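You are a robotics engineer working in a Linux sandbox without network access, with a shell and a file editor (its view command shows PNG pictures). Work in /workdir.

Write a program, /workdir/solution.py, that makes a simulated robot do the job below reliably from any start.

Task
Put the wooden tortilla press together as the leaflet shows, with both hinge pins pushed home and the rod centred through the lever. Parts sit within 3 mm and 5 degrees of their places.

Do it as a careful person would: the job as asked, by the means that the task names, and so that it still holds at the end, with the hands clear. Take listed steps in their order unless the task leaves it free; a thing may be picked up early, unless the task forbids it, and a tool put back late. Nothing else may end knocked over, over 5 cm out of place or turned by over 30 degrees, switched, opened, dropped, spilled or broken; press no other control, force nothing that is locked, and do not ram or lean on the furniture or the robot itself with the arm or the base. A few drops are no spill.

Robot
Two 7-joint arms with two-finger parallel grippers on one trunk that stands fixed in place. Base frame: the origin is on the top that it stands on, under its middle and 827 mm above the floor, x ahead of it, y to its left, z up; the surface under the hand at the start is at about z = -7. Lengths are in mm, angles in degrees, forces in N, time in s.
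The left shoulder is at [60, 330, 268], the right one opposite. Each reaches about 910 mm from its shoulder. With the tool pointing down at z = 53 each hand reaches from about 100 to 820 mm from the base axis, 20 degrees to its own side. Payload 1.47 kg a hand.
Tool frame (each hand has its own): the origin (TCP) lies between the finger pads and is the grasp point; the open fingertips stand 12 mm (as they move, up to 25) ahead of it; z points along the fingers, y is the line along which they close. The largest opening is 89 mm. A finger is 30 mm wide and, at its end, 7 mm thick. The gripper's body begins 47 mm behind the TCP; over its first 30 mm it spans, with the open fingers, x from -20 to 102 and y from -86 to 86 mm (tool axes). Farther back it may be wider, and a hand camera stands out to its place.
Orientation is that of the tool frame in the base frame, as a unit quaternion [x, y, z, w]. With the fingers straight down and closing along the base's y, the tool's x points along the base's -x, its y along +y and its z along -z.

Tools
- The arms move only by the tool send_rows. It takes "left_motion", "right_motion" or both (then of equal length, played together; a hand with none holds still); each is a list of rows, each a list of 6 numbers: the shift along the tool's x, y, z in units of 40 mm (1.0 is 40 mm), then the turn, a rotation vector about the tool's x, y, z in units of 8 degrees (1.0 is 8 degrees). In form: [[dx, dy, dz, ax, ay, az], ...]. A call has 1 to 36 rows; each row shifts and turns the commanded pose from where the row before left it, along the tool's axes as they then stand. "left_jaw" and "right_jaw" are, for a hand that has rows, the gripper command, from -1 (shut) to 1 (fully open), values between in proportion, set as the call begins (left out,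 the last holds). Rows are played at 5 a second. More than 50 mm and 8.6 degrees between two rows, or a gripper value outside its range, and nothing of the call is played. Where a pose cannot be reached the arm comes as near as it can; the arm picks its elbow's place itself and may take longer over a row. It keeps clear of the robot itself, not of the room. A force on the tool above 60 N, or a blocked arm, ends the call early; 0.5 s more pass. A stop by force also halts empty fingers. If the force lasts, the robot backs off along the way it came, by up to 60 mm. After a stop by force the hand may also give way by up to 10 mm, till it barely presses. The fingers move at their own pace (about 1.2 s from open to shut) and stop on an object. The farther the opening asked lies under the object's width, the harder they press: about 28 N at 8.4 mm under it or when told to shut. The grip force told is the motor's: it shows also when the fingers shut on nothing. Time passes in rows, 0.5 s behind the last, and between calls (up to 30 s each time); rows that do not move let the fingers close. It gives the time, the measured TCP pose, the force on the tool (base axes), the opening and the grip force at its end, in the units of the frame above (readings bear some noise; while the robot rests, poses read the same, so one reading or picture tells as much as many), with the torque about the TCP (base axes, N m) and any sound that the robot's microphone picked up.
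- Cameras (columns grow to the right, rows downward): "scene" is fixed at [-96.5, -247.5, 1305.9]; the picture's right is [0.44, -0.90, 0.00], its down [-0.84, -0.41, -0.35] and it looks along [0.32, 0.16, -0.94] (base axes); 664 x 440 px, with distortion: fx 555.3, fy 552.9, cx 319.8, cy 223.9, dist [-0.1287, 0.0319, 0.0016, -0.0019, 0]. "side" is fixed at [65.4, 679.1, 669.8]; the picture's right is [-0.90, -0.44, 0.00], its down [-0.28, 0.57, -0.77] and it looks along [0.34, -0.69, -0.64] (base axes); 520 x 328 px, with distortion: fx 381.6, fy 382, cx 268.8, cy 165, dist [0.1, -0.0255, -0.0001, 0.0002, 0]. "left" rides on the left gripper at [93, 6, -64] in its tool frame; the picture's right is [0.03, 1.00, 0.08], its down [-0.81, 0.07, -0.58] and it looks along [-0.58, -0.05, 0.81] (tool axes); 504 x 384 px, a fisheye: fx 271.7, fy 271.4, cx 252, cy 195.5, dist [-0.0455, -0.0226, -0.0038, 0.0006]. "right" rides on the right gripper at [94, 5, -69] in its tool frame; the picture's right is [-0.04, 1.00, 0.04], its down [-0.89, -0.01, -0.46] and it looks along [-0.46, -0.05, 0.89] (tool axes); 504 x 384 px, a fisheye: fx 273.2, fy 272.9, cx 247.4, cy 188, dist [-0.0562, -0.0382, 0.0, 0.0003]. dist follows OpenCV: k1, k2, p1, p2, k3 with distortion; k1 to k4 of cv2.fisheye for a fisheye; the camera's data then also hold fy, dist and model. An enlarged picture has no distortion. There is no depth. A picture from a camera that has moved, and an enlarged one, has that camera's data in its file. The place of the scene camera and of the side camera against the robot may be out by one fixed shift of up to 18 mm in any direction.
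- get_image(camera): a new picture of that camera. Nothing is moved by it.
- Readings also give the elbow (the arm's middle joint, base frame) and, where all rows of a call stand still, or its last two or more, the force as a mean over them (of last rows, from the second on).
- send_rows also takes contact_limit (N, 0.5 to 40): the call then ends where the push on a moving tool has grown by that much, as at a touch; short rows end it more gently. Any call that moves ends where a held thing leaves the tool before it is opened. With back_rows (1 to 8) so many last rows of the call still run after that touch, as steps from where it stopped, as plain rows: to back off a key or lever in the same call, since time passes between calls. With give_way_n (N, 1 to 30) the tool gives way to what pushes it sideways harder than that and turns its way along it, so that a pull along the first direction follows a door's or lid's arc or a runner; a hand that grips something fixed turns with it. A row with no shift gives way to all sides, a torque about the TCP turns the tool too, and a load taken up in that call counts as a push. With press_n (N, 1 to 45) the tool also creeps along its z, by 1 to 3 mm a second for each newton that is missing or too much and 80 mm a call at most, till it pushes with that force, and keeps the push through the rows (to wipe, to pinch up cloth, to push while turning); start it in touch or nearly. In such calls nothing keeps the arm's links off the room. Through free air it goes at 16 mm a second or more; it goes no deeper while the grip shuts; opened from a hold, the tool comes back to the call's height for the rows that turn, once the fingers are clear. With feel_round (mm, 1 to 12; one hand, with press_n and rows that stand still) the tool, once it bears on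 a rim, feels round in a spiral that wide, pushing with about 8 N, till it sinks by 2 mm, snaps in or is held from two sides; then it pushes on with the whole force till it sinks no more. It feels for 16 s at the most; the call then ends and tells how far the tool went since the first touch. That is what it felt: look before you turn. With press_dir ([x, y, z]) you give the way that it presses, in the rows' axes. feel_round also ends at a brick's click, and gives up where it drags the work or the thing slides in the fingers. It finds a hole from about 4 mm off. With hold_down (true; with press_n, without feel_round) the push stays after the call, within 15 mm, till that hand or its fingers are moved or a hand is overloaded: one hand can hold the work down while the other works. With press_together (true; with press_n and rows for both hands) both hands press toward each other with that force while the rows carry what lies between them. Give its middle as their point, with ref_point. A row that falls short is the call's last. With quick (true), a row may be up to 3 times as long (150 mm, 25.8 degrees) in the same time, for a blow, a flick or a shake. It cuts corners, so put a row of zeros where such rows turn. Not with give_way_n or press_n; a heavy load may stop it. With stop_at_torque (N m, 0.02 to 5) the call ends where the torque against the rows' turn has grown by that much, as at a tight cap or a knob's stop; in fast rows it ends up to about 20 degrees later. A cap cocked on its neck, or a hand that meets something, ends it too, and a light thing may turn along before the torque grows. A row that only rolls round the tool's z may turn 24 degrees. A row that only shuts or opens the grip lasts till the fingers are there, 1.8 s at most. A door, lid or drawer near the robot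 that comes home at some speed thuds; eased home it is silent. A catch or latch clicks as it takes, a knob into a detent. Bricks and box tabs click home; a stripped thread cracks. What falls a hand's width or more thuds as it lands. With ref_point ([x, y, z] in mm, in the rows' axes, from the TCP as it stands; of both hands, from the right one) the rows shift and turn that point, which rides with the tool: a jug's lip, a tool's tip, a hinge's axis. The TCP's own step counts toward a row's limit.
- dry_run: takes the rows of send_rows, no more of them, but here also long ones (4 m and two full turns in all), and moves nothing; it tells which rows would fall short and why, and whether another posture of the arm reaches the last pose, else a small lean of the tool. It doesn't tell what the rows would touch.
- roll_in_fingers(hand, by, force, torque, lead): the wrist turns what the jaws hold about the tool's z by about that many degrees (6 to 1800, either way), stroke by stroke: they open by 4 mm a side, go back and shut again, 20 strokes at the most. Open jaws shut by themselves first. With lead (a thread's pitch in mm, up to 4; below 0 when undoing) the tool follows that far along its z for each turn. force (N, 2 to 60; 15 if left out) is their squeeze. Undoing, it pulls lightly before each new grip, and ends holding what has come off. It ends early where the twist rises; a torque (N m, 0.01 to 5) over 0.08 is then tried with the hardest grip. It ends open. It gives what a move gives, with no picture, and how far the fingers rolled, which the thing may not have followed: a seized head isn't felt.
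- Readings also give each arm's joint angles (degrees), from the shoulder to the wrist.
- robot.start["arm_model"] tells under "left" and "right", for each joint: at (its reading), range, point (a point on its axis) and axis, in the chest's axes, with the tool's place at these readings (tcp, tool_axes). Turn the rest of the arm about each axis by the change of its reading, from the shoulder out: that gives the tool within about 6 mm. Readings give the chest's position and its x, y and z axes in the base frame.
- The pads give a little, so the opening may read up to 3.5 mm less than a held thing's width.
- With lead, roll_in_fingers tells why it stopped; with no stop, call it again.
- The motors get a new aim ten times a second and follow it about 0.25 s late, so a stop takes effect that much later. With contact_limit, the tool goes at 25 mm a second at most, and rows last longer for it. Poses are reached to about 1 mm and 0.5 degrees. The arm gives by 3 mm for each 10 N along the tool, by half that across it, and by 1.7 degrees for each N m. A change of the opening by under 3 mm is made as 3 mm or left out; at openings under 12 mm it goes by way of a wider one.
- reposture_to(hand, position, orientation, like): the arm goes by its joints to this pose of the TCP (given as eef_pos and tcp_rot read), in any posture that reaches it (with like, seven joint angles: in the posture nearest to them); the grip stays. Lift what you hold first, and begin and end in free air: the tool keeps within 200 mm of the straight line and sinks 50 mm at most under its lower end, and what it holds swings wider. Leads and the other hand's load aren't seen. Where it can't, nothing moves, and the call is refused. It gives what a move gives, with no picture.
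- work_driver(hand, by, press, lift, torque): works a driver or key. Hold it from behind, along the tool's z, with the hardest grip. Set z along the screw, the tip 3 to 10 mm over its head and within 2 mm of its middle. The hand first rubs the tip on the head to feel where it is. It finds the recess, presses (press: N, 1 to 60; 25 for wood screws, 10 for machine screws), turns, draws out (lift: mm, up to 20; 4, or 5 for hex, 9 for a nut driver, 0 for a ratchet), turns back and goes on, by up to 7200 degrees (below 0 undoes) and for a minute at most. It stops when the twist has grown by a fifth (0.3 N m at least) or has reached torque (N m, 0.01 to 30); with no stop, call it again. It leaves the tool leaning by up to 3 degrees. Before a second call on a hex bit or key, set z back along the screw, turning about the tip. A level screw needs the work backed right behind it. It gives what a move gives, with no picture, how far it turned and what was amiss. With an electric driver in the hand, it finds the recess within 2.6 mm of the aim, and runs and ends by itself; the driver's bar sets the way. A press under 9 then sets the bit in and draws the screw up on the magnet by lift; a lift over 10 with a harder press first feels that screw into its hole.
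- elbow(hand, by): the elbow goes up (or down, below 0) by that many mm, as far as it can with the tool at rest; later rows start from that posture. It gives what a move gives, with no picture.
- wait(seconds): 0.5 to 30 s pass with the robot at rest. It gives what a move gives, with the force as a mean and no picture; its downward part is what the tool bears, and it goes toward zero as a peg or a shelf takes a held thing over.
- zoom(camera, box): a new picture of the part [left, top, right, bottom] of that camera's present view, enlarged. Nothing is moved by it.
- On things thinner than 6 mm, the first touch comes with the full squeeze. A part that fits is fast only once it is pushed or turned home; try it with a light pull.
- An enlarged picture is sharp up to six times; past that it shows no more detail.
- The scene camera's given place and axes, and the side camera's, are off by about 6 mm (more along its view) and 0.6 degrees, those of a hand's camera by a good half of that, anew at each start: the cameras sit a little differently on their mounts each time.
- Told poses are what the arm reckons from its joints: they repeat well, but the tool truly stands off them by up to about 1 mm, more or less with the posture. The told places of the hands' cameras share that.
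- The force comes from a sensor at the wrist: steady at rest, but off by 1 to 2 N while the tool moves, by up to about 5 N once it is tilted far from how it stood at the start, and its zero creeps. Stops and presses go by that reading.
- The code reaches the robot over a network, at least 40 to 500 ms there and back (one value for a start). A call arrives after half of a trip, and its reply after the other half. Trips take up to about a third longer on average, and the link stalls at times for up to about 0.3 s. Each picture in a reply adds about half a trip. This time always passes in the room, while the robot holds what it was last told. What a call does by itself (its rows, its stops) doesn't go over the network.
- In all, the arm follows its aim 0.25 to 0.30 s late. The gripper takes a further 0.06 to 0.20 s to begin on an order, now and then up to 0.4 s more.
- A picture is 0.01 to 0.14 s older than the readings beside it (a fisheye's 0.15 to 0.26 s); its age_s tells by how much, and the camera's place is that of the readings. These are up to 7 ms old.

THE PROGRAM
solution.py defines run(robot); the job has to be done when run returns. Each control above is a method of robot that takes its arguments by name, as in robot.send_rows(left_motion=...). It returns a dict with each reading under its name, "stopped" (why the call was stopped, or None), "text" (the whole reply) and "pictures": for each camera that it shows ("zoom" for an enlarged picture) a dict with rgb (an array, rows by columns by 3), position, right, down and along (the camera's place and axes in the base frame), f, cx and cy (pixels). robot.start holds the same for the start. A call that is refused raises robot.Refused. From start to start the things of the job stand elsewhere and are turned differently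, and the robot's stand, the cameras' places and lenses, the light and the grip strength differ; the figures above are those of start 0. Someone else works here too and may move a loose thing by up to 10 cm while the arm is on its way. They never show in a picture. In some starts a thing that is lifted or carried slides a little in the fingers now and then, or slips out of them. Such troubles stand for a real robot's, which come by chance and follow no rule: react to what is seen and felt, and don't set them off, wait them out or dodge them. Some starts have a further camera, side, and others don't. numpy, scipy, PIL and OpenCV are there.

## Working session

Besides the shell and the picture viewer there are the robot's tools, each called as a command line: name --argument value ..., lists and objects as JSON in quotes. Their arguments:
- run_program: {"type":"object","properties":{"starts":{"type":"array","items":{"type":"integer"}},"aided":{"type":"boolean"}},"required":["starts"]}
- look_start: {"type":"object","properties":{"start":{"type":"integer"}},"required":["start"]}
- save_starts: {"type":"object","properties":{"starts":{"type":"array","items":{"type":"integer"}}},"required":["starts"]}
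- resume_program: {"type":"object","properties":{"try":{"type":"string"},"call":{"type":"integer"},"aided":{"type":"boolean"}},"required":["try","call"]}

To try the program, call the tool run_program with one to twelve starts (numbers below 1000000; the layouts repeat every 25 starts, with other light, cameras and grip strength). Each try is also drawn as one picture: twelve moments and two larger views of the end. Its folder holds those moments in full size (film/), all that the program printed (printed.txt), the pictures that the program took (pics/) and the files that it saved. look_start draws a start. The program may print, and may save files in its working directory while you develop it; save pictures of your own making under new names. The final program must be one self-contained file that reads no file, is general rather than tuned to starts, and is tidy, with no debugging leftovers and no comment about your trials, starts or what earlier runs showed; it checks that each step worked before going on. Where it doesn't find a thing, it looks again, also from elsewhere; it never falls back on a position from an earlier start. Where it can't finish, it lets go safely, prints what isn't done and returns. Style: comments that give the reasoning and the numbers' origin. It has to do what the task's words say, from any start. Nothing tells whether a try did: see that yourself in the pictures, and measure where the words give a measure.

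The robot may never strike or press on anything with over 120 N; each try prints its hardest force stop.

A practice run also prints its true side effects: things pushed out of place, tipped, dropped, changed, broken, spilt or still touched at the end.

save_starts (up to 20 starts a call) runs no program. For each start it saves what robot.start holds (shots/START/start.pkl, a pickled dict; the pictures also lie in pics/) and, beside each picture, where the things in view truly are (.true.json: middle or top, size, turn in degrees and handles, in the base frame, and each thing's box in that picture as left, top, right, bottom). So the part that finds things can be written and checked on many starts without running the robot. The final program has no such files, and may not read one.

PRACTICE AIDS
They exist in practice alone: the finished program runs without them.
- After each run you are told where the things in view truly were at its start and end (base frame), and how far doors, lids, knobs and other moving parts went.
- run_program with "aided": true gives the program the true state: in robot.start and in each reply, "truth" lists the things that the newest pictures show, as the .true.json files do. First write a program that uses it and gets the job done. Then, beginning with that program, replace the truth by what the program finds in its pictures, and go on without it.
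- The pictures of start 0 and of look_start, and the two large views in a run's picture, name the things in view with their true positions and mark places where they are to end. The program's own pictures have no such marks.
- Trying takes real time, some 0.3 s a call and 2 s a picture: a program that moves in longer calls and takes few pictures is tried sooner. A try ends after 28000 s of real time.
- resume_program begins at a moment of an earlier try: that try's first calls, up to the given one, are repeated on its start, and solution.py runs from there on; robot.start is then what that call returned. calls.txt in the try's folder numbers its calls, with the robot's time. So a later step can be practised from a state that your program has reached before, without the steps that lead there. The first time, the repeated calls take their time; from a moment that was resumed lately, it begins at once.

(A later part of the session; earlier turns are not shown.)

```bash
cd /workdir; wc -l src/*.py; cat src/h_job.py
```

```text
    88 src/a_geom.py
   333 src/b_shapes.py
    87 src/c_arm.py
   236 src/d_vision.py
   258 src/e_detect.py
   237 src/f_hand.py
   622 src/g_plan.py
   568 src/h_job.py
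  2429 total


# ---------------------------------------------------------------------------
# The job
# ---------------------------------------------------------------------------

# Limits in mm sideways, mm in height (which is seen less well) and degrees; the task's are 3 mm and 5 degrees.
SEATED = np.array([1.7, 2.5, 3.5])  # for a part that has just been put in
IN_PLACE = np.array([2.4, 3, 4.5])  # later on, when the others have shifted it in its play
MOST_MOVES, MOST_SETBACKS = 24, 10  # for each step of the leaflet


def landmarks(things, near=None, within=np.inf):
    """Some points on things' edges as seen from above, and the radius of a ball round them."""
    T = things[0].T
    points = carry(T, Group(things).outline(carry(inv(T), T[:3, 3] + 500 * Z))[:, :3])
    if near is not None:
        points = points[np.linalg.norm(points - near, axis=1) < within]
    points = points[::max(1, len(points) // 60)]
    return points, ball(points, 25)[1]


def seat_mouth(goal, part):
    """The point of a part at its goal, in its own frame, where it has to fit closely."""
    boxes = part.shape.boxes
    if part.kind == "plate":
        return boxes[1].mean(0)
    if part.kind == "lever":
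        return np.array([0, boxes[0, 0, 1] + 13, 0])
    way = unit(goal.run)
    return way * (reach(part.shape, way) + 8) - goal.run


class Job:
    def __init__(self, robot):
        self.robot = robot
        self.hands = [Hand(robot, name) for name in HANDS]
        self.bench = Bench(self.hands)
        self.hand = self.hands[0]  # the one at work
        self.held = None  # the part in its fingers, with the pose at which it lay
        self.unseen = None  # a part that has been moved and not looked at since
        self.lost = True  # whether the bench has to be surveyed before the next move
        self.suspect = False  # whether the mounted parts have to be inspected before the next move
        self.moves, self.setbacks = Counter(), Counter()  # by the kind of part that was due
        self.surveyed = None  # where the base lay at the last survey
        self.asides = itertools.cycle((0, 35, -30))  # no survey repeats the places of the one before

    # -- getting about ------------------------------------------------------

    def swing(self, hand, q):
        """Go to a posture; tells whether there was a way."""
        try:
            if np.abs(q - hand.q).max() > 12 or max(gap(hand.T, hand.arm.tool_at(q))) > 2:
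                for posture in Route(self.bench, hand, q).postures():
                    hand.swing(posture)
        except NoWay:
            note("  NOWAY", hand.name, hand.q.round(), q.round(), traceback.format_exc()[-40:-1])  # dev
            return False
        return True

    def go_above(self, path, load):
        """Swing to above the first pose of a path, in a posture that suits all of it."""
        bench, hand = self.bench, self.hand
        above = bench.aloft(hand, path[0], load)
        for postures, _ in itertools.islice(bench.postures(hand, [above] + path, bench.solids()), 4):
            if self.swing(hand, postures[0]) and hand.reaches(path):
                return postures
        hand.refused.append(above)
        raise NoWay("out of reach")

    def rise(self, hand):
        above = self.bench.aloft(hand, hand.aim, hand.load)
        if above[2, 3] > hand.aim[2, 3] + 3:
            hand.glide(above)

    def lift(self):
        """Lift the load; where there is room, slanting away from the table's edge, lest it fall over that."""
        bench, hand = self.bench, self.hand
        inward = bench.inward(hand.aim[:3, 3])
        path = list(np.linspace(raised(hand.aim, 8), pose(at=inward) @ bench.aloft(hand, hand.aim, hand.load), 16))
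        solids = np.concatenate([hand.solids(T, hand.width, hand.load) for T in path])
        if np.linalg.norm(inward) > 20 and clearance(solids, bench.solids(), 5) > 4 and hand.reaches(path[::15]):
            hand.glide(path[0])
            hand.glide(path[-1])
        self.rise(hand)

    def use(self, hand):
        """Let one hand have the table to itself: the other waits out to its side."""
        def park(hand):
            self.rise(hand)
            return self.swing(hand, hand.parked)

        other = self.bench.other(hand)
        if not park(other) and not (park(hand) and park(other)):  # it may be hemmed in
            raise NoWay("an arm cannot get out of the way")
        self.hand = hand

    # -- looking ------------------------------------------------------------

    def overview(self, hand, aside):
        """Views of a hand's half of the table from 400 mm, overlapping by two thirds. The far
        row is seen leaning outward and the near row inward, which keeps the arm within its reach."""
        self.use(hand)
        views = []
        for row, (x, tilt) in enumerate(((210, 8), (375, 0), (540, -12))):
            for y in (360, 220, 75)[::(-1) ** row]:
                target = np.array([x + aside, hand.side * (y - aside), 0])
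                T = turn(Y, tilt) @ turn(X, -8 * hand.side) @ turn(Z, 90 * hand.side) @ DOWN
                T[:3, 3] = target - T[:3, :3] @ (400 * turn(Y, -18)[:3, 2] + hand.mount[:3, 3])
                postures, _ = self.bench.posture(hand, [T], self.bench.solids())
                if postures is not None and self.swing(hand, postures[0]):
                    hand.jaws(Hand.OPEN)
                    hand.rest()
                    if not hand.calibrated:
                        hand.calibrate()
                    views += hand.views(target, 225)
        return views

    def survey(self):
        """Find everything on the table anew; what is missing is looked for from other places too."""
        overviews = []
        for _ in range(2):
            aside = next(self.asides)
            overviews += [self.overview(hand, aside) for hand in (self.hand, self.bench.other(self.hand))]
            keep_survey(self, overviews)  # dev
            missing = Stocktaking(self.bench, overviews).run()
            note("SURVEY", len(overviews), "missing", missing)  # dev
            if not missing:
                break
        if set(missing) - set(KIT):
            raise Lost(f"the {missing[0]} is nowhere to be seen")
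        self.lost, self.unseen, self.surveyed = False, None, self.bench.base.T

    def look(self, points, radius, liked, without):
        """Views of some points from two well-spaced places."""
        hand, views = self.hand, []
        for _ in range(2):
            places = self.bench.viewpoints(hand, points, radius, liked, [view.T[:3, 3] for view in views],
                                           self.bench.things(without))
            if not any(self.swing(hand, q) for q in itertools.islice(places, 8)):
                raise Lost("no place to look from")
            hand.jaws(Hand.OPEN)
            hand.rest()
            views += hand.views(ball(points)[0], radius)
        return views

    def refit(self, part, views, doubt=3.0, guesses=(), seat=None):
        """Correct a part's pose from views, trying other `guesses` of it too. Heights are told poorly
        from above, so a part that fits about as well flat on the ground, or level with its `seat`,
        is taken to lie so."""
        others, length = self.bench.things([part]), np.ptp(part.shape.boxes, axis=(0, 1)).max()

        def attempt(T, doubt):
            return fit_firmly(part.shape, T, views,
                              freedom(T, pose(), (doubt, doubt, 0.7), np.array([20, 20, 60 * doubt]) / length),
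                              freedom(T, pose(), doubt, 70 * doubt / length), others)

        found = max((attempt(T, doubt) for T in [part.T, *guesses]),  # a lever's bore, if on top, is plain to see
                    key=lambda f: f.score - 0.04 * abs(f.T[2, 0]) * (part.kind == "lever"))
        flat = found.T if seat else self.bench.laid_flat(part, upright(part.kind, found.T))
        if max(gap(flat, nearest_form(part.kind, found.T, flat))) > 3.5:
            level = fit(part.shape, flat, views, freedom(flat, pose(), (doubt, doubt, 0.7), (0, 0, 2)), others)
            note("  flat", round(level.score, 2), offset(flat, level.T), "free", round(found.score, 2), offset(flat, found.T))  # dev
            found = level if level.score > found.score - 0.1 else found
        if part.kind in ROUND:
            found = crosswise(part.shape, found, views, others)
            slid = attempt(lengthwise(part.shape, found.T, views, others), 1.0 if part.kind == "rod" else 3.0)
            found = slid if part.kind == "rod" or slid.score > found.score else found
        if seat:
            T, play = self.bench.lodged(part.kind, found.T, seat), 0.6 * (part.kind == "rod")
            if part.kind in ROUND:
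                T = self.bench.lodged(part.kind, lengthwise(part.shape, T, views, others), seat)
            level = fit(part.shape, T, views, freedom(T, T, (1.2, 1.2, play), (0, play, 70 / length + play)), others)
            note("  level", round(level.score, 2), offset(T, level.T), "free", round(found.score, 2), offset(T, found.T))  # dev
            found = level if level.score > found.score - 0.1 else found
        note("refit", part.kind, len(views), round(found.score, 2), round(found.paint, 2), offset(part.T, found.T))  # dev
        show("refit", views, [part.at(found.T)], others)  # dev
        if found.score < FOUND or found.paint < PAINTED - 0.6 * (found.score > 0.6):  # glare may wash it out
            self.bench.doubted.append(part.at(part.T))
            raise Lost(f"the {part.kind} is not where it was")
        part.T = end_for_end(part.shape, found.T, views, others) if "post" in part.kind else upright(part.kind, found.T)

    def refit_press(self, views, about, doubt=3.0):
        """Correct the pose of the base, and all that is mounted on it, from views. As the parts
        shift in their play, the base alone has the last word where two views show it."""
        bench = self.bench

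        def attempt(things, doubt):
            T = bench.base.T
            height = doubt / 2 if len(views) > 1 else 0.15  # one view hardly tells it
            return fit(Group(things), T, views, freedom(T, pose(), (doubt, doubt, height), (0, 0, doubt / 4)),
                       bench.things(things), carry(inv(T), about), most=450)

        found = attempt(bench.press, doubt)
        note("refit press", len(views), round(found.score, 2), offset(pose(bench.base.T[:3, :3], about), found.T @ inv(bench.base.T) @ pose(bench.base.T[:3, :3], about)))  # dev
        show("press", views, [t.at(found.T @ inv(bench.base.T) @ t.T) for t in bench.press], bench.things(bench.press))  # dev
        if found.score < FOUND - 0.1:
            raise Lost("the base is not where it was")
        bench.put_press(found.T)
        found = attempt([bench.base], 1.2)
        if len(views) > 1 and found.score > FOUND:
            note("  base alone", round(found.score, 2), offset(bench.base.T, found.T))  # dev
            bench.put_press(found.T)
        self.lost |= gap(self.surveyed, bench.base.T)[0] > 5  # the board and all on it may have slid along

    def glance(self, mouth):
        """With a load in hand, refit the press from the part of it that the camera sees nearest to a point."""
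        bench, hand = self.bench, self.hand
        eye, T = (hand.T @ hand.mount)[:3, 3], bench.base.T
        points = carry(T, Group(bench.press).outline(carry(inv(T), eye))[::8, :3])
        points = points[~hidden(points, eye, hand.in_sight(hand.T))]
        points = points[[hand.window(hand.T, point, 8)[1] > 0.99 for point in points]]
        distances = np.linalg.norm(points - mouth, axis=1)
        points = points[distances < distances.min(initial=np.inf) + 60]
        note("  glance", len(points))  # dev
        views = hand.views(*ball(points, 15)) if len(points) > 10 else []
        if views:
            self.refit_press(views, mouth, 1.2)

    def refit_load(self):
        """See how the part sits in the fingers, and tell whether that is still about as it was
        taken. The pads let it sag along their plane and swing about their middle."""
        hand, load = self.hand, self.hand.load
        hand.rest()
        points = carry(hand.T @ load.T, load.shape.outline(carry(inv(load.T), hand.mount[:3, 3]))[:, :3])
        views = hand.views(*((carry(hand.T, (45, 0, 25)), 100) if load.kind in FLAT else ball(points, 14)))
        if load.kind in FLAT:
            views += hand.views(carry(hand.T, (-50, 0, 10)), 80)
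        for view in views:
            view.T, view.near = hand.mount, [gripper_in_sight(pose(), hand.width + 1)]
        pads, plumb = shift(z=15), turn(Y, np.degrees(np.arctan2(-hand.T[2, 0], -hand.T[2, 2])))
        shape = ByItsEnds(load.shape) if load.kind == "rod" else load.shape
        tight = ((0.7, 0.4, 0.3), (0.2, 0.2, 0.5)) if load.kind in ROUND else ((0.3, 0.2, 0.3), 0.2)

        def attempt(swing, sag):
            # One view tells distance poorly, so the pose from the grasp stands unless the part has slid.
            T = pose(at=sag * plumb[:3, 2]) @ pads @ turn(Y, swing) @ inv(pads) @ load.T
            return fit_firmly(shape, T, views, freedom(T, pose(), *tight, 0.7),
                              freedom(T, plumb, (0.7, 0.4, 3), (0.5, 0.8 if load.kind in ROUND else 3, 0.7), 0.7),
                              about=carry(inv(T), pads[:3, 3]), tolerance=0.4, most=400)

        found = attempt(0, 0)
        if found.score < FOUND + 0.15:
            found = max([found] + [attempt(swing, sag) for swing in range(-32, 33, 8) for sag in (2, 8)],
                        key=lambda f: f.score - gap(f.T, load.T)[1] / 300)
        note("in hand", load.kind, round(found.score, 2), round(found.size, 3), offset(pads, found.T @ inv(load.T) @ pads))  # dev
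        show("hand", views, [load.at(found.T)], [])  # dev
        steady = found.score > FOUND - 0.1 and gap(found.T, load.T)[1] < 10
        if found.score > FOUND - 0.1:
            load.T = found.T
        return steady

    def check(self, part):
        """See where a part has come to lie, and against the base if it was put into a seat."""
        bench, seat = self.bench, self.bench.seat_of(part)
        self.use(self.hand)
        points, radius = landmarks([part])
        views = self.look(points, max(radius, 80), self.hand.aim, [part])
        guesses = []
        if seat:
            self.refit_press(views, part.T[:3, 3])
            T = bench.lodged(part.kind, part.T, seat)
            guesses = [lengthwise(part.shape, T, views, bench.things([part])) if part.kind in ROUND else T]
        self.refit(part, views, guesses=guesses, seat=seat)
        self.unseen = None
        note("SEEN", part.kind, seat and bench.misfit(part, seat))  # dev

    # -- handling -----------------------------------------------------------

    def confirm(self, move):
        """Views from near by which bear out that a part lies as its move was planned."""
        part, planned = move.part, move.part.T
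        views = self.look(*landmarks([part]), part.T @ move.grasp.T, [part])
        twins = [turn(X, 180)] * ("post" in part.kind) + [turn(Y, 90), turn(Y, -90)] * (part.kind == "lever")
        self.refit(part, views, guesses=[part.T @ twin for twin in twins])  # from far off they look alike
        if max(gap(nearest_form(part.kind, planned, part.T), part.T)) > 4:
            raise Trouble(f"the {part.kind} lies otherwise than thought")
        return views

    def take(self, move):
        bench, hand, part, grasp = self.bench, move.hand, move.part, move.grasp
        views = self.confirm(move)
        pick = part.T @ grasp.T
        hand.jaws(move.opening)
        self.go_above([pick], part.at(inv(grasp.T)))
        above = hand.aim
        over = extent(part.solids())[1] + 12 - extent(placed(pick, finger_boxes(move.opening)))[0]
        hand.lower(backed(pick, over))
        hand.rest()
        last = hand.views(carry(pick, (0, 0, 15)), 55)
        self.refit(part, views + last, 1.0)
        if Evidence(part.shape, part.T, last, 5, bench.things([part])).score(0.9)[0] < FOUND / 2:
            raise Lost(f"the {part.kind} has been moved")
        pick = part.T @ grasp.T
        hand.glide(backed(pick, over - 7))
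        hand.lower(pick)
        hand.jaws(0)
        if not -4 < hand.width - grasp.width < 2:
            hand.jaws(move.opening)
            hand.refused.append(above)
            raise Lost(f"the fingers missed the {part.kind}")
        # The pads centre the part between them; in their plane it stays where it was.
        hand.load = part.at(nudge(offset(hand.T, pick) * [1, 0, 1, 0, 1, 0]) @ inv(grasp.T))
        hand.load_width, self.held = hand.width, part
        bench.loose.remove(part)

    def let_go(self):
        hand, part = self.hand, self.held
        part.T = upright(part.kind, hand.T @ hand.load.T)
        hand.load, self.unseen = None, part
        self.bench.loose.append(part)
        hand.jaws(hand.width + 10)
        hand.glide(backed(hand.aim, 35))
        self.rise(hand)

    @contextlib.contextmanager
    def held_down(self, goal, postures):
        """A pin takes 6 to 14 N and the press slides at about 6, so meanwhile the other
        hand presses it down, giving way sideways so as not to drag it."""
        if goal.seat.kind != "pin":
            yield
            return
        helper = self.bench.other(self.hand)
        helper.jaws(0)
        for _, q, T in itertools.islice(Planner(self.bench, []).brace(self.hand, goal, postures), 8):
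            if self.swing(helper, q) and helper.reaches([T]):
                break
        else:
            self.hand.refused.append(self.hand.arm.tool_at(postures[0]))
            raise NoWay("the other hand cannot hold the press")
        note("BRACE", helper.name, T[:3, 3], round(lean(T)))  # dev
        helper.lower(raised(T, 8))
        helper.press(-Z, 38, 17, give_way_n=2, hold_down=True)
        try:
            if abs(helper.T[2, 3] - T[2, 3]) > 5:
                raise Lost("the other hand missed the press")
            yield
        finally:
            helper.press(-Z, 1, 10, give_way_n=2)
            self.use(self.hand)

    def insert(self, goal, feeling):
        """Move the load along the last stretch to its goal; tells whether it went in."""
        hand, kind = self.hand, self.held.kind
        way, length = unit(goal.run), np.linalg.norm(goal.run)
        start, mouth, inside, end = (goal.T @ pose(at=by * way) @ inv(hand.load.T)
                                     for by in (-length, 4 - length, 14 - length, 0 if kind == "rod" else 2))
        forward = goal.T[:3, :3] @ way

        def advance(aside):
            if kind == "pin":  # from 9 mm in it is fast, and can be pushed on from behind
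                return hand.drive(end, 17) < length - 15
            if kind == "rod":  # once through the post, so is the rod
                return hand.coax(end, 2.5) or (hand.T - start)[:3, 3] @ forward > 30
            for limit in (4, 8, 12):  # passing a chamfer may take more than the first
                hand.glide(aside @ end, 8, contact_limit=limit)
                if (end - hand.T)[:3, 3] @ forward < 5.5:
                    return True
            return False

        # Plate and lever have a millimetre to spare on either side, no chamfer, and tilt in the fingers
        # from about 5 N on. So they touch lightly here and there till they pass.
        for by in (0, 1.3, -1.3, 2.6, -2.6) if kind in FLAT else (0,):
            aside = pose(at=by * goal.T[:3, 0])
            hand.glide(aside @ mouth)
            if kind in FLAT:
                hand.glide(aside @ inside, 3, contact_limit=2)
            if not hand.stopped and advance(aside):
                return True
            if feeling and "post" in kind:  # the other parts would be levered out of the fingers
                hand.press(forward, 8, 2, feel_round=5)
                if advance(pose(at=(hand.T - mouth)[:3, 3] * (1, 1, 0))):
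                    return True
            hand.glide(aside @ mouth, 15)
        hand.glide(start, 15)
        return False

    def transfer(self, move):
        """Bring a part to its goal. A seat is looked at beforehand, while the hand is free to turn."""
        bench, hand, part, goal = self.bench, move.hand, move.part, move.goal
        if not goal.seat:
            if not hand.load:
                self.take(move)
                self.lift()
            return self.set_down(goal)
        on_base, mouth = inv(bench.base.T) @ goal.T, carry(goal.T, seat_mouth(goal, part))
        views = self.look(*landmarks(bench.press, mouth, 110 if part.kind == "plate" else 60),
                          way_in(goal)[0] @ move.grasp.T, bench.press)
        self.refit_press(views, mouth)
        self.take(move)
        if bench.locked(part) or part.kind in FLAT and (bench.misfit(part, goal.seat) < (7, 2.5, 5)).all():  # a shove
            hand.glide(bench.base.T @ on_base @ inv(hand.load.T), 4, contact_limit=4)
            return self.let_go()
        self.lift()

        def aim(at_seat=True):
            if not self.refit_load():
                raise Trouble(f"the {part.kind} has turned in the fingers")
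            if at_seat:
                self.glance(mouth)
            return goal._replace(T=bench.base.T @ on_base)

        postures = self.go_above([T @ inv(hand.load.T) for T in way_in(goal)], hand.load)
        goal = aim()
        hand.lower(way_in(goal)[0] @ inv(hand.load.T))
        with self.held_down(goal, postures):
            for feeling in (False, True):
                if self.insert(aim(part.kind != "plate"), feeling):  # the plate now hides its seat
                    return self.let_go()
            self.rise(hand)
            raise Trouble(f"the {part.kind} does not go in")

    def set_down(self, goal):
        hand = self.hand
        self.go_above([T @ inv(hand.load.T) for T in way_in(goal)], hand.load)
        self.refit_load()
        T = goal.T @ inv(hand.load.T)
        hand.glide(self.bench.aloft(hand, T, hand.load))
        hand.glide(raised(T, 12), 25, contact_limit=6)
        hand.glide(raised(T, -4), 6, contact_limit=4)
        self.let_go()

    def push(self, move):
        """Push a part that is stuck in its bore on with the shut fingers; a pin, till its head bears."""
        hand, part, goal = self.hand, move.part, move.goal
        start, _, end = path = [T @ move.grasp.T for T in way_in(goal)]
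        forward = goal.T[:3, 0] * np.sign(goal.run[0])
        hand.jaws(0)
        with self.held_down(goal, self.go_above(path, part.at(inv(move.grasp.T)))):
            self.unseen = part
            hand.glide(start, 20, contact_limit=3)
            if hand.stopped:
                raise Trouble(f"the fingers came down on the {part.kind}")
            if part.kind == "pin":
                home = hand.drive(pose(at=3 * forward) @ end, 26) < 7
            else:  # the rod's end clings to the fingers, which lift it into line within 8 mm, lest it jam
                lined_up = pose(at=min(0, 15 - (end - start)[:3, 3] @ forward) * forward) @ end
                hand.glide(pose(at=6.5 * forward) @ start, 5, contact_limit=2)
                home = hand.coax(lined_up, 3) and (gap(lined_up, end)[0] < 0.5 or hand.coax(end, 3))
            part.T = pose(at=-max(0, (end - hand.T)[:3, 3] @ forward) * forward) @ goal.T
            hand.glide(pose(at=-6 * forward) @ hand.aim)
            self.rise(hand)
        if not home:
            raise Trouble(f"the {part.kind} sticks")

    def drag(self, move):
        """Draw a part along under the shut fingertips, which hold better than its ground does."""
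        hand, run = self.hand, move.goal.T[:3, :3] @ move.goal.run
        self.confirm(move)
        start = move.part.T @ move.grasp.T
        hand.jaws(0)
        self.go_above([start, pose(at=run) @ start], None)
        hand.lower(raised(start, 8))
        self.lost = True  # it may turn or roll on the way
        hand.press(-Z, 4, 8, run)
        self.rise(hand)

    # -- the leaflet's steps ------------------------------------------------

    def leniency(self, part):
        """A misfit that many moves do not mend is rather in the measurement."""
        return np.clip(0.25 * (self.moves[part.kind] - self.setbacks[part.kind] - 3 * KIT[part.kind]), 0, 1.5)

    def empty(self, seats):
        """The seats that are not filled yet. Loose parts found seated join the press."""
        bench = self.bench
        for part, seat in itertools.product(list(bench.loose), seats):
            if part.kind == seat.kind and (bench.misfit(part, seat) < SEATED + self.leniency(part)).all():
                bench.loose.remove(part)
                bench.press.append(part)
        return [seat for seat in seats if not any(bench.engaged(part, seat) for part in bench.press)]

    def make(self, move):
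        note("MOVE", move.part.kind, move.hand.name, round(move.cost, 2), (move.part.T @ move.grasp.T)[:3, 3], "->", move.goal.T[:3, 3], bool(move.goal.seat), "lean", round(lean(move.part.T @ move.grasp.T)), round(lean(move.goal.T @ move.grasp.T)), move.grasp.T[:3, 3], move.grasp.T[:3, 0], move.opening)  # dev
        self.use(move.hand)
        if move.grasp.width:
            self.transfer(move)
        elif move.goal.seat:
            self.push(move)
        else:
            self.drag(move)

    def inspect(self):
        """Measure every mounted part; what has left its place counts as loose again."""
        bench, views = self.bench, []
        self.use(self.hand)
        for y in (110, -110):
            points, radius = landmarks(bench.press, carry(bench.base.T, (0, y, 40)), 115)
            views += self.look(points, radius, self.hand.aim, bench.press)
        self.refit_press(views, bench.base.T[:3, 3])
        for part in bench.press[1:]:
            seat = bench.seat_of(part)
            bench.press.remove(part)  # if it is not found, the survey will look for it
            self.refit(part, views, 1.5, seat=seat)
            note("SEEN finally", part.kind, bench.misfit(part, seat))  # dev
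            in_place = (bench.misfit(part, seat) < IN_PLACE + self.leniency(part)).all()
            (bench.press if in_place else bench.loose).append(part)
        self.suspect = False

    def work(self):
        """Move by move through the leaflet, starting afresh from what the cameras show after each setback."""
        due = "base"
        while self.moves[due] <= MOST_MOVES:
            try:
                for hand in self.hands:
                    hand.rest()
                    self.rise(hand)
                whim = 0.5 * max(0, self.setbacks[due] - 1)
                if self.hand.load:  # it would be in the camera's way
                    self.make(Planner(self.bench, [], whim).put_back(self.hand, self.held))
                if self.lost:
                    self.survey()
                if self.unseen:
                    self.check(self.unseen)
                self.suspect |= not self.undone()
                if self.suspect:
                    self.inspect()
                if not self.undone():
                    return
                if self.lost:
                    continue
                seats, *_ = self.undone().values()
                whim, due = whim * (seats[0].kind == due), seats[0].kind
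                self.moves[due] += 1
                self.make(Planner(self.bench, seats, whim).next_move())
            except Trouble as trouble:
                note("TROUBLE", repr(trouble))  # dev
                self.setbacks[due] += 1
                self.lost |= isinstance(trouble, Lost)
                self.suspect = self.setbacks[due] % 3 == 0
                if self.setbacks[due] > MOST_SETBACKS:
                    raise
        raise Trouble(f"the {due} does not get to its place")

    def withdraw(self):
        """Leave with empty hands, clear of the work. A load for which no place can be
        planned is lowered where it is, till it bears."""
        hand = self.hand
        with contextlib.suppress(Trouble):
            if hand.load:
                self.rise(hand)
                self.set_down(Planner(self.bench, []).put_back(hand, self.held).goal)
        with contextlib.suppress(Trouble):
            if hand.load:
                lowest = extent(hand.solids(hand.aim, hand.width, hand.load))[0]
                hand.glide(raised(hand.aim, self.bench.table - lowest - 3), 25, contact_limit=4)
                self.let_go()
        for hand in self.hands:
            with contextlib.suppress(Trouble):
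                self.rise(hand)

    def undone(self):
        """The steps that are not done, each with its empty seats."""
        steps = leaflet_steps(self.bench.scale)
        return {step: empty for step, seats in steps.items() if (empty := self.empty(seats))}


def run(robot):
    job = Job(robot)
    try:
        try:
            job.work()
        finally:
            job.withdraw()
    except (Trouble, robot.Refused) as trouble:
        print("Gave up:", trouble)
        print("Not done:", "; ".join(job.undone()) or "the last check of the finished press")
    note("DONE", list(job.undone()))  # dev
```

```bash
cd /workdir; cat src/f_hand.py
```

```text
# ---------------------------------------------------------------------------
# One hand: its moves and its camera
# ---------------------------------------------------------------------------

class Trouble(Exception):
    """A step did not go as planned."""


class Lost(Trouble):
    """Something is not where it was thought to be."""


class NoWay(Trouble):
    """An arm cannot get somewhere."""


def rows_between(start, end, count):
    """Rows for a straight move; their units are 40 mm and 8 degrees."""
    poses = [nudge(offset(start, end) * k / count) for k in range(count + 1)]
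    return [(offset(a, b) / [40, 40, 40, 8, 8, 8]).tolist() for a, b in zip(poses, poses[1:])]


class Hand:
    OPEN = 89.0

    def __init__(self, robot, name):
        start = robot.start
        self.robot, self.name = robot, name
        self.arm = Arm(start["arm_model"][name], pose(np.array(start["chest axes"]).T, start["chest position"]))
        self.shoulder = self.arm.points[0]
        self.read(start)
        self.aim = self.T
        self.lens = start["pictures"][name]
        self.mount = inv(self.T) @ camera_pose(self.lens)
        self.told_mounts = [self.mount]
        self.calibrated, self.cast = False, 0.0
        self.load, self.load_width = None, 0.0  # the part in the fingers, posed in the tool frame
        self.refused = []  # tool poses that turned out to be of no use
        self.side = np.sign(self.shoulder[1])
        # Turned out and back so far that the shoulder's motor, which is on each arm's left, is out of the way.
        self.parked = np.array([15 * self.side - 145, -6, 0, 113, 0, 73, 0])
        x, y, z = self.mount[:3, 3]
        # Gripper body, cable box, camera, its bracket and wrist, each with about 4 mm to spare.
        self.body = np.array([box((-24, 35), 55, (-80, -45)), box((-37, 42), 55, (-160, -75)),
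                              box((-59, -30), 22, (-122, -76)),
                              box((x - 26, x + 25), (y - 26, y + 26), (z - 42, z + 9)),
                              box((30, x), (y - 22, y + 22), (-150, z - 20)), box(48, 48, (-310, -150))])

    def read(self, reply):
        self.T = pose(Rotation.from_quat(reply[self.name + "_tcp_rot"]).as_matrix(), reply[self.name + "_eef_pos"])
        self.q = np.array(reply[self.name + "_joint angles"])
        self.width = reply[self.name + "_width"]
        self.force = np.array(reply[self.name + "_ft_force"])
        self.stopped = reply.get("stopped")
        self.reply = reply  # dev

    def solids(self, T, width, load=None):
        solids = placed(T, np.r_[finger_boxes(width), self.body])
        return np.r_[solids, placed(T @ load.T, load.shape.boxes)] if load else solids

    def forearm(self, q):
        """Cubes that cover the wrist's knuckle and the forearm."""
        _, joints, _ = self.arm.forward(q)
        middles = np.linspace(joints[0, 5], joints[0, 3], 5)
        return placed(pose(), box(45, 45, 45) + middles[:, None])

    def bulk(self, postures, width=30):
        """The room that the arm takes in some postures: the gripper's solids, and balls (middle and
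        radius) round its column, links and motor housings, sized by where the robot stops itself."""
        tools, at, axis = self.arm.forward(postures)
        at, axis, tcp = at.swapaxes(0, 1), axis.swapaxes(0, 1), tools[:, :3, 3]
        links = [(at[j] - less * axis[j], at[j] + more * axis[j], 63) for j, less, more in ((1, 45, 72), (3, 55, 55), (5, 35, 35))]
        links += [(at[1] * (1, 1, 0), at[1] - 125 * Z, 77), (at[1] - 100 * Z, at[1], 66), (at[1], at[2], 63),
                  ((at[1] + 2 * at[3]) / 3, at[3], 95), (at[3], at[5], 78),
                  (tcp - 320 * tools[:, :3, 2], tcp - 170 * tools[:, :3, 2], 62)]
        starts, ends, radii = zip(*links)
        balls = np.c_[np.linspace(starts, ends, 5, axis=2).reshape(-1, 3), np.repeat(radii, 5 * len(tools))]
        return balls, np.concatenate([self.solids(T, width)[:-1] for T in tools])

    def obey(self, reply, may_stop=False):
        """Take in a call's reply, and raise what was not meant to happen."""
        self.read(reply)
        if self.stopped:
            self.aim = self.T
        if self.load and self.width < self.load_width - 4:
            self.load = None
            note("SLIP at", self.T[:3, 3])  # dev
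            raise Lost("a part slipped out of the fingers")
        if self.stopped and not may_stop:
            raise Lost(self.stopped)

    def swing(self, q):
        """Go by the joints to a posture."""
        T = self.arm.tool_at(q)
        note("  swing", self.name, T[:3, 3].round(), q.round(), "from", self.q.round(), self.reply["time_s"])  # dev
        try:
            reply = self.robot.reposture_to(hand=self.name, position=T[:3, 3].tolist(), like=q.tolist(),
                                            orientation=Rotation.from_matrix(T[:3, :3]).as_quat().tolist())
        except self.robot.Refused as refusal:
            raise NoWay(str(refusal)) from None
        self.aim = T
        self.obey(reply)

    def reaches(self, path):
        """Whether the robot would pass some poses in straight lines from here."""
        rows = [row for start, end in zip([self.aim] + path, path) for row in rows_between(start, end, 6)]
        reply = self.robot.dry_run(**{self.name + "_motion": rows})
        if "short" in reply["text"]: note("  DRY", reply["text"][-150:])  # dev
        return self.name + " hand would fall short" not in reply

    def send(self, rows, width=None, **options):
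        jaw = {} if width is None else {self.name + "_jaw": float(np.clip(2 * width / self.OPEN - 1, -1, 1))}
        self.obey(self.robot.send_rows(**{self.name + "_motion": np.asarray(rows, float).tolist()}, **jaw, **options),
                  may_stop=bool(options))

    def glide(self, goal, speed=120.0, **options):
        """Move in a straight line at `speed` mm/s. A row lasts 0.2 s, and it adds to the pose
        last commanded, not to the one reached."""
        start, whole = self.aim, offset(self.aim, goal)
        count = int(np.clip(np.ceil(max(np.linalg.norm(whole[:3]) / (0.2 * speed),
                                        np.linalg.norm(whole[3:]) / 5)), 1, 36))
        self.aim = goal
        self.send(rows_between(start, goal, count), **options)
        if self.stopped:
            gone = offset(start, self.T)[:3] @ whole[:3] / max(whole[:3] @ whole[:3], 1e-6)
            self.aim = start @ nudge(whole * np.r_[[gone] * 3, [np.clip(gone, 0, 1)] * 3])
            aside = (self.T - self.aim)[:3, 3]  # by more than 1.5 mm, it has given way for good
            self.aim[:3, 3] += unit(aside) * max(0, np.linalg.norm(aside) - 1.5)
        note("  glide", self.name[0], whole.round(1), "err", offset(goal, self.T).round(2), "F", self.force, "w", self.width, self.stopped and self.stopped[26:70], self.reply["time_s"])  # dev

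    def lower(self, goal):
        """Go down gently, since something may have been moved into the way."""
        self.glide(goal, 25, contact_limit=6)
        if gap(self.T, goal)[0] > 3:
            raise Lost("the hand met something")

    def drive(self, goal, most):
        """Push on to a pose with at most about `most` N; gives by how much it fell short. The arm
        yields by a millimetre to every 1.5 N, sideways too, which would cant a pin in its bore.
        So the aim is led by what the readings lack, and taken back at the end. It also gives
        way to a push from the side, which would wedge the pin."""
        way, idle = unit(goal[:3, 3] - self.aim[:3, 3]), self.force
        for _ in range(30):
            lack, felt = goal[:3, 3] - self.T[:3, 3], self.force - idle
            short, spare = lack @ way, most + felt @ way
            if short < 0.5 or spare < 0:
                break
            aside = lack - short * way
            aside = unit(aside) * np.clip(np.linalg.norm(aside) - 0.6, 0, 0.7)  # poses scatter by 0.6 mm anyway
            aside += (felt - (felt @ way) * way) / 4
            self.glide(pose(at=min(short, 8, 1.5 + spare / 2.5) * way + aside) @ self.aim, 14)
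        self.glide(pose(at=-short * way) @ goal, 25)
        return short

    def coax(self, goal, spread):
        """Ease the rod on to a pose; tells whether it got there. Where it sticks, more force would only
        lever the tall posts out. So it touches lightly at places scattered within `spread` mm of its
        way (by the golden angle), which finds the bore and works the lever into line."""
        way = unit(goal[:3, 3] - self.aim[:3, 3])
        for k in range(14):
            end = pose(at=spread * np.sqrt(k / 13) * carry(turn(way, 137.5 * (k - 1)), -Z)) @ goal
            short = (end - self.aim)[:3, 3] @ way
            if k:
                self.glide(pose(at=-(short + 0.5) * way) @ end, 5)
            self.glide(end, 4, contact_limit=1.8 + k / 10)
            if (end - self.aim)[:3, 3] @ way < 1:
                return True
        return False

    def press(self, way, force, rows, run=None, **options):
        """Let the robot press along a direction of the base frame for some rows, and then all along a run."""
        rows = [[0] * 6] * rows + ([] if run is None else rows_between(self.aim, pose(at=run) @ self.aim, 14))
        self.send(rows, press_n=force, press_dir=(way @ self.T[:3, :3]).tolist(), **options)
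        note("  press", self.name[0], force, options, offset(self.aim, self.T).round(1), "F", self.force, self.stopped and self.stopped[26:90], self.reply["time_s"])  # dev
        self.aim = self.T

    def jaws(self, width):
        if abs(width - self.width) > 1:
            self.send(np.zeros((1, 6)), width)
        note("  jaws", round(width, 1), self.width, self.reply[self.name + "_grip_force"], self.force, self.reply["time_s"])  # dev

    def rest(self):
        self.obey(self.robot.wait(seconds=0.5))

    def window(self, T, point, radius):
        """The box of the fisheye picture that shows a ball round a point, with the tool at T,
        and the share of it that is within the frame."""
        p = carry(inv(T @ self.mount), point)
        if p[2] < 30:
            return None, 0.0
        half = min(radius / p[2], 0.6)
        lens = self.lens
        K = np.array([[lens["f"], 0, lens["cx"]], [0, lens["fy"], lens["cy"]], [0, 0, 1]])
        corners = p[:2] / p[2] + half * np.array([[[-1.0, -1], [1, -1], [-1, 1], [1, 1]]])
        u, v = np.sort(cv2.fisheye.distortPoints(corners, K, np.array(lens["dist"], float))[0], axis=0).T
        wanted = np.array([[u[1], v[1]], [u[2], v[2]]])
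        within = np.clip(wanted, 0, lens["rgb"].shape[1::-1])
        return within.ravel().tolist(), np.diff(within, axis=0).prod() / max(np.diff(wanted, axis=0).prod(), 1)

    def zoom(self, point, radius):
        frame, share = self.window(self.T, point, radius)
        if share < 0.3:
            return None
        picture = self.robot.zoom(camera=self.name, box=frame)["pictures"]["zoom"]
        self.told_mounts.append(inv(self.T) @ camera_pose(picture))
        return picture

    def in_sight(self, T):
        """What hides things from the camera with the tool at T."""
        return [gripper_in_sight(T, self.width)] + ([self.load.at(T @ self.load.T)] if self.load else [])

    def views(self, point, radius):
        """A list with an enlarged view of a ball round a point; empty if that is out of sight."""
        picture = self.zoom(point, radius)
        if picture is None:
            return []
        # The camera's pose is told with more digits than the tool's, so it gives the tool's.
        told = np.mean(self.told_mounts, 0)
        tool = camera_pose(picture) @ inv(pose(Rotation.from_matrix(told[:3, :3]).as_matrix(), told[:3, 3]))
        return [View(picture, tool @ self.mount, self.in_sight(tool), self.cast)]

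    def calibrate(self):
        """The camera's told place is up to 9 mm out; the open fingers show where it really
        is, and their grey pads show its colour cast."""
        pictures = [self.zoom(carry(self.T, (0, side * 47, 0)), 33) for side in (-1, 1)]
        views = [View(p, self.mount) for p in pictures if p]
        outline = open_finger_outline(88.7)
        T = fit(outline, pose(), views, freedom(pose(), self.mount, (2.5, 2.5, 5), 0.3), tolerance=0.25).T
        T, score, *_ = fit(outline, T, views, freedom(pose(), self.mount, (0.5, 0.5, 1), 1), tolerance=0.2,
                           search=False)
        note("calibrate", self.name, round(score, 2), offset(self.mount, inv(T) @ self.mount))  # dev
        if score > 0.6:
            self.mount, self.calibrated = inv(T) @ self.mount, True
            pads = carry(T, list(itertools.product((-8, 0, 8), (-44.3, 44.3), (-15, -5, 5))))
            self.cast = np.median(np.vstack([v.sample(v.pixels(pads))[v.shows(pads)] for v in views]), 0) * (0, 1, 1)
```

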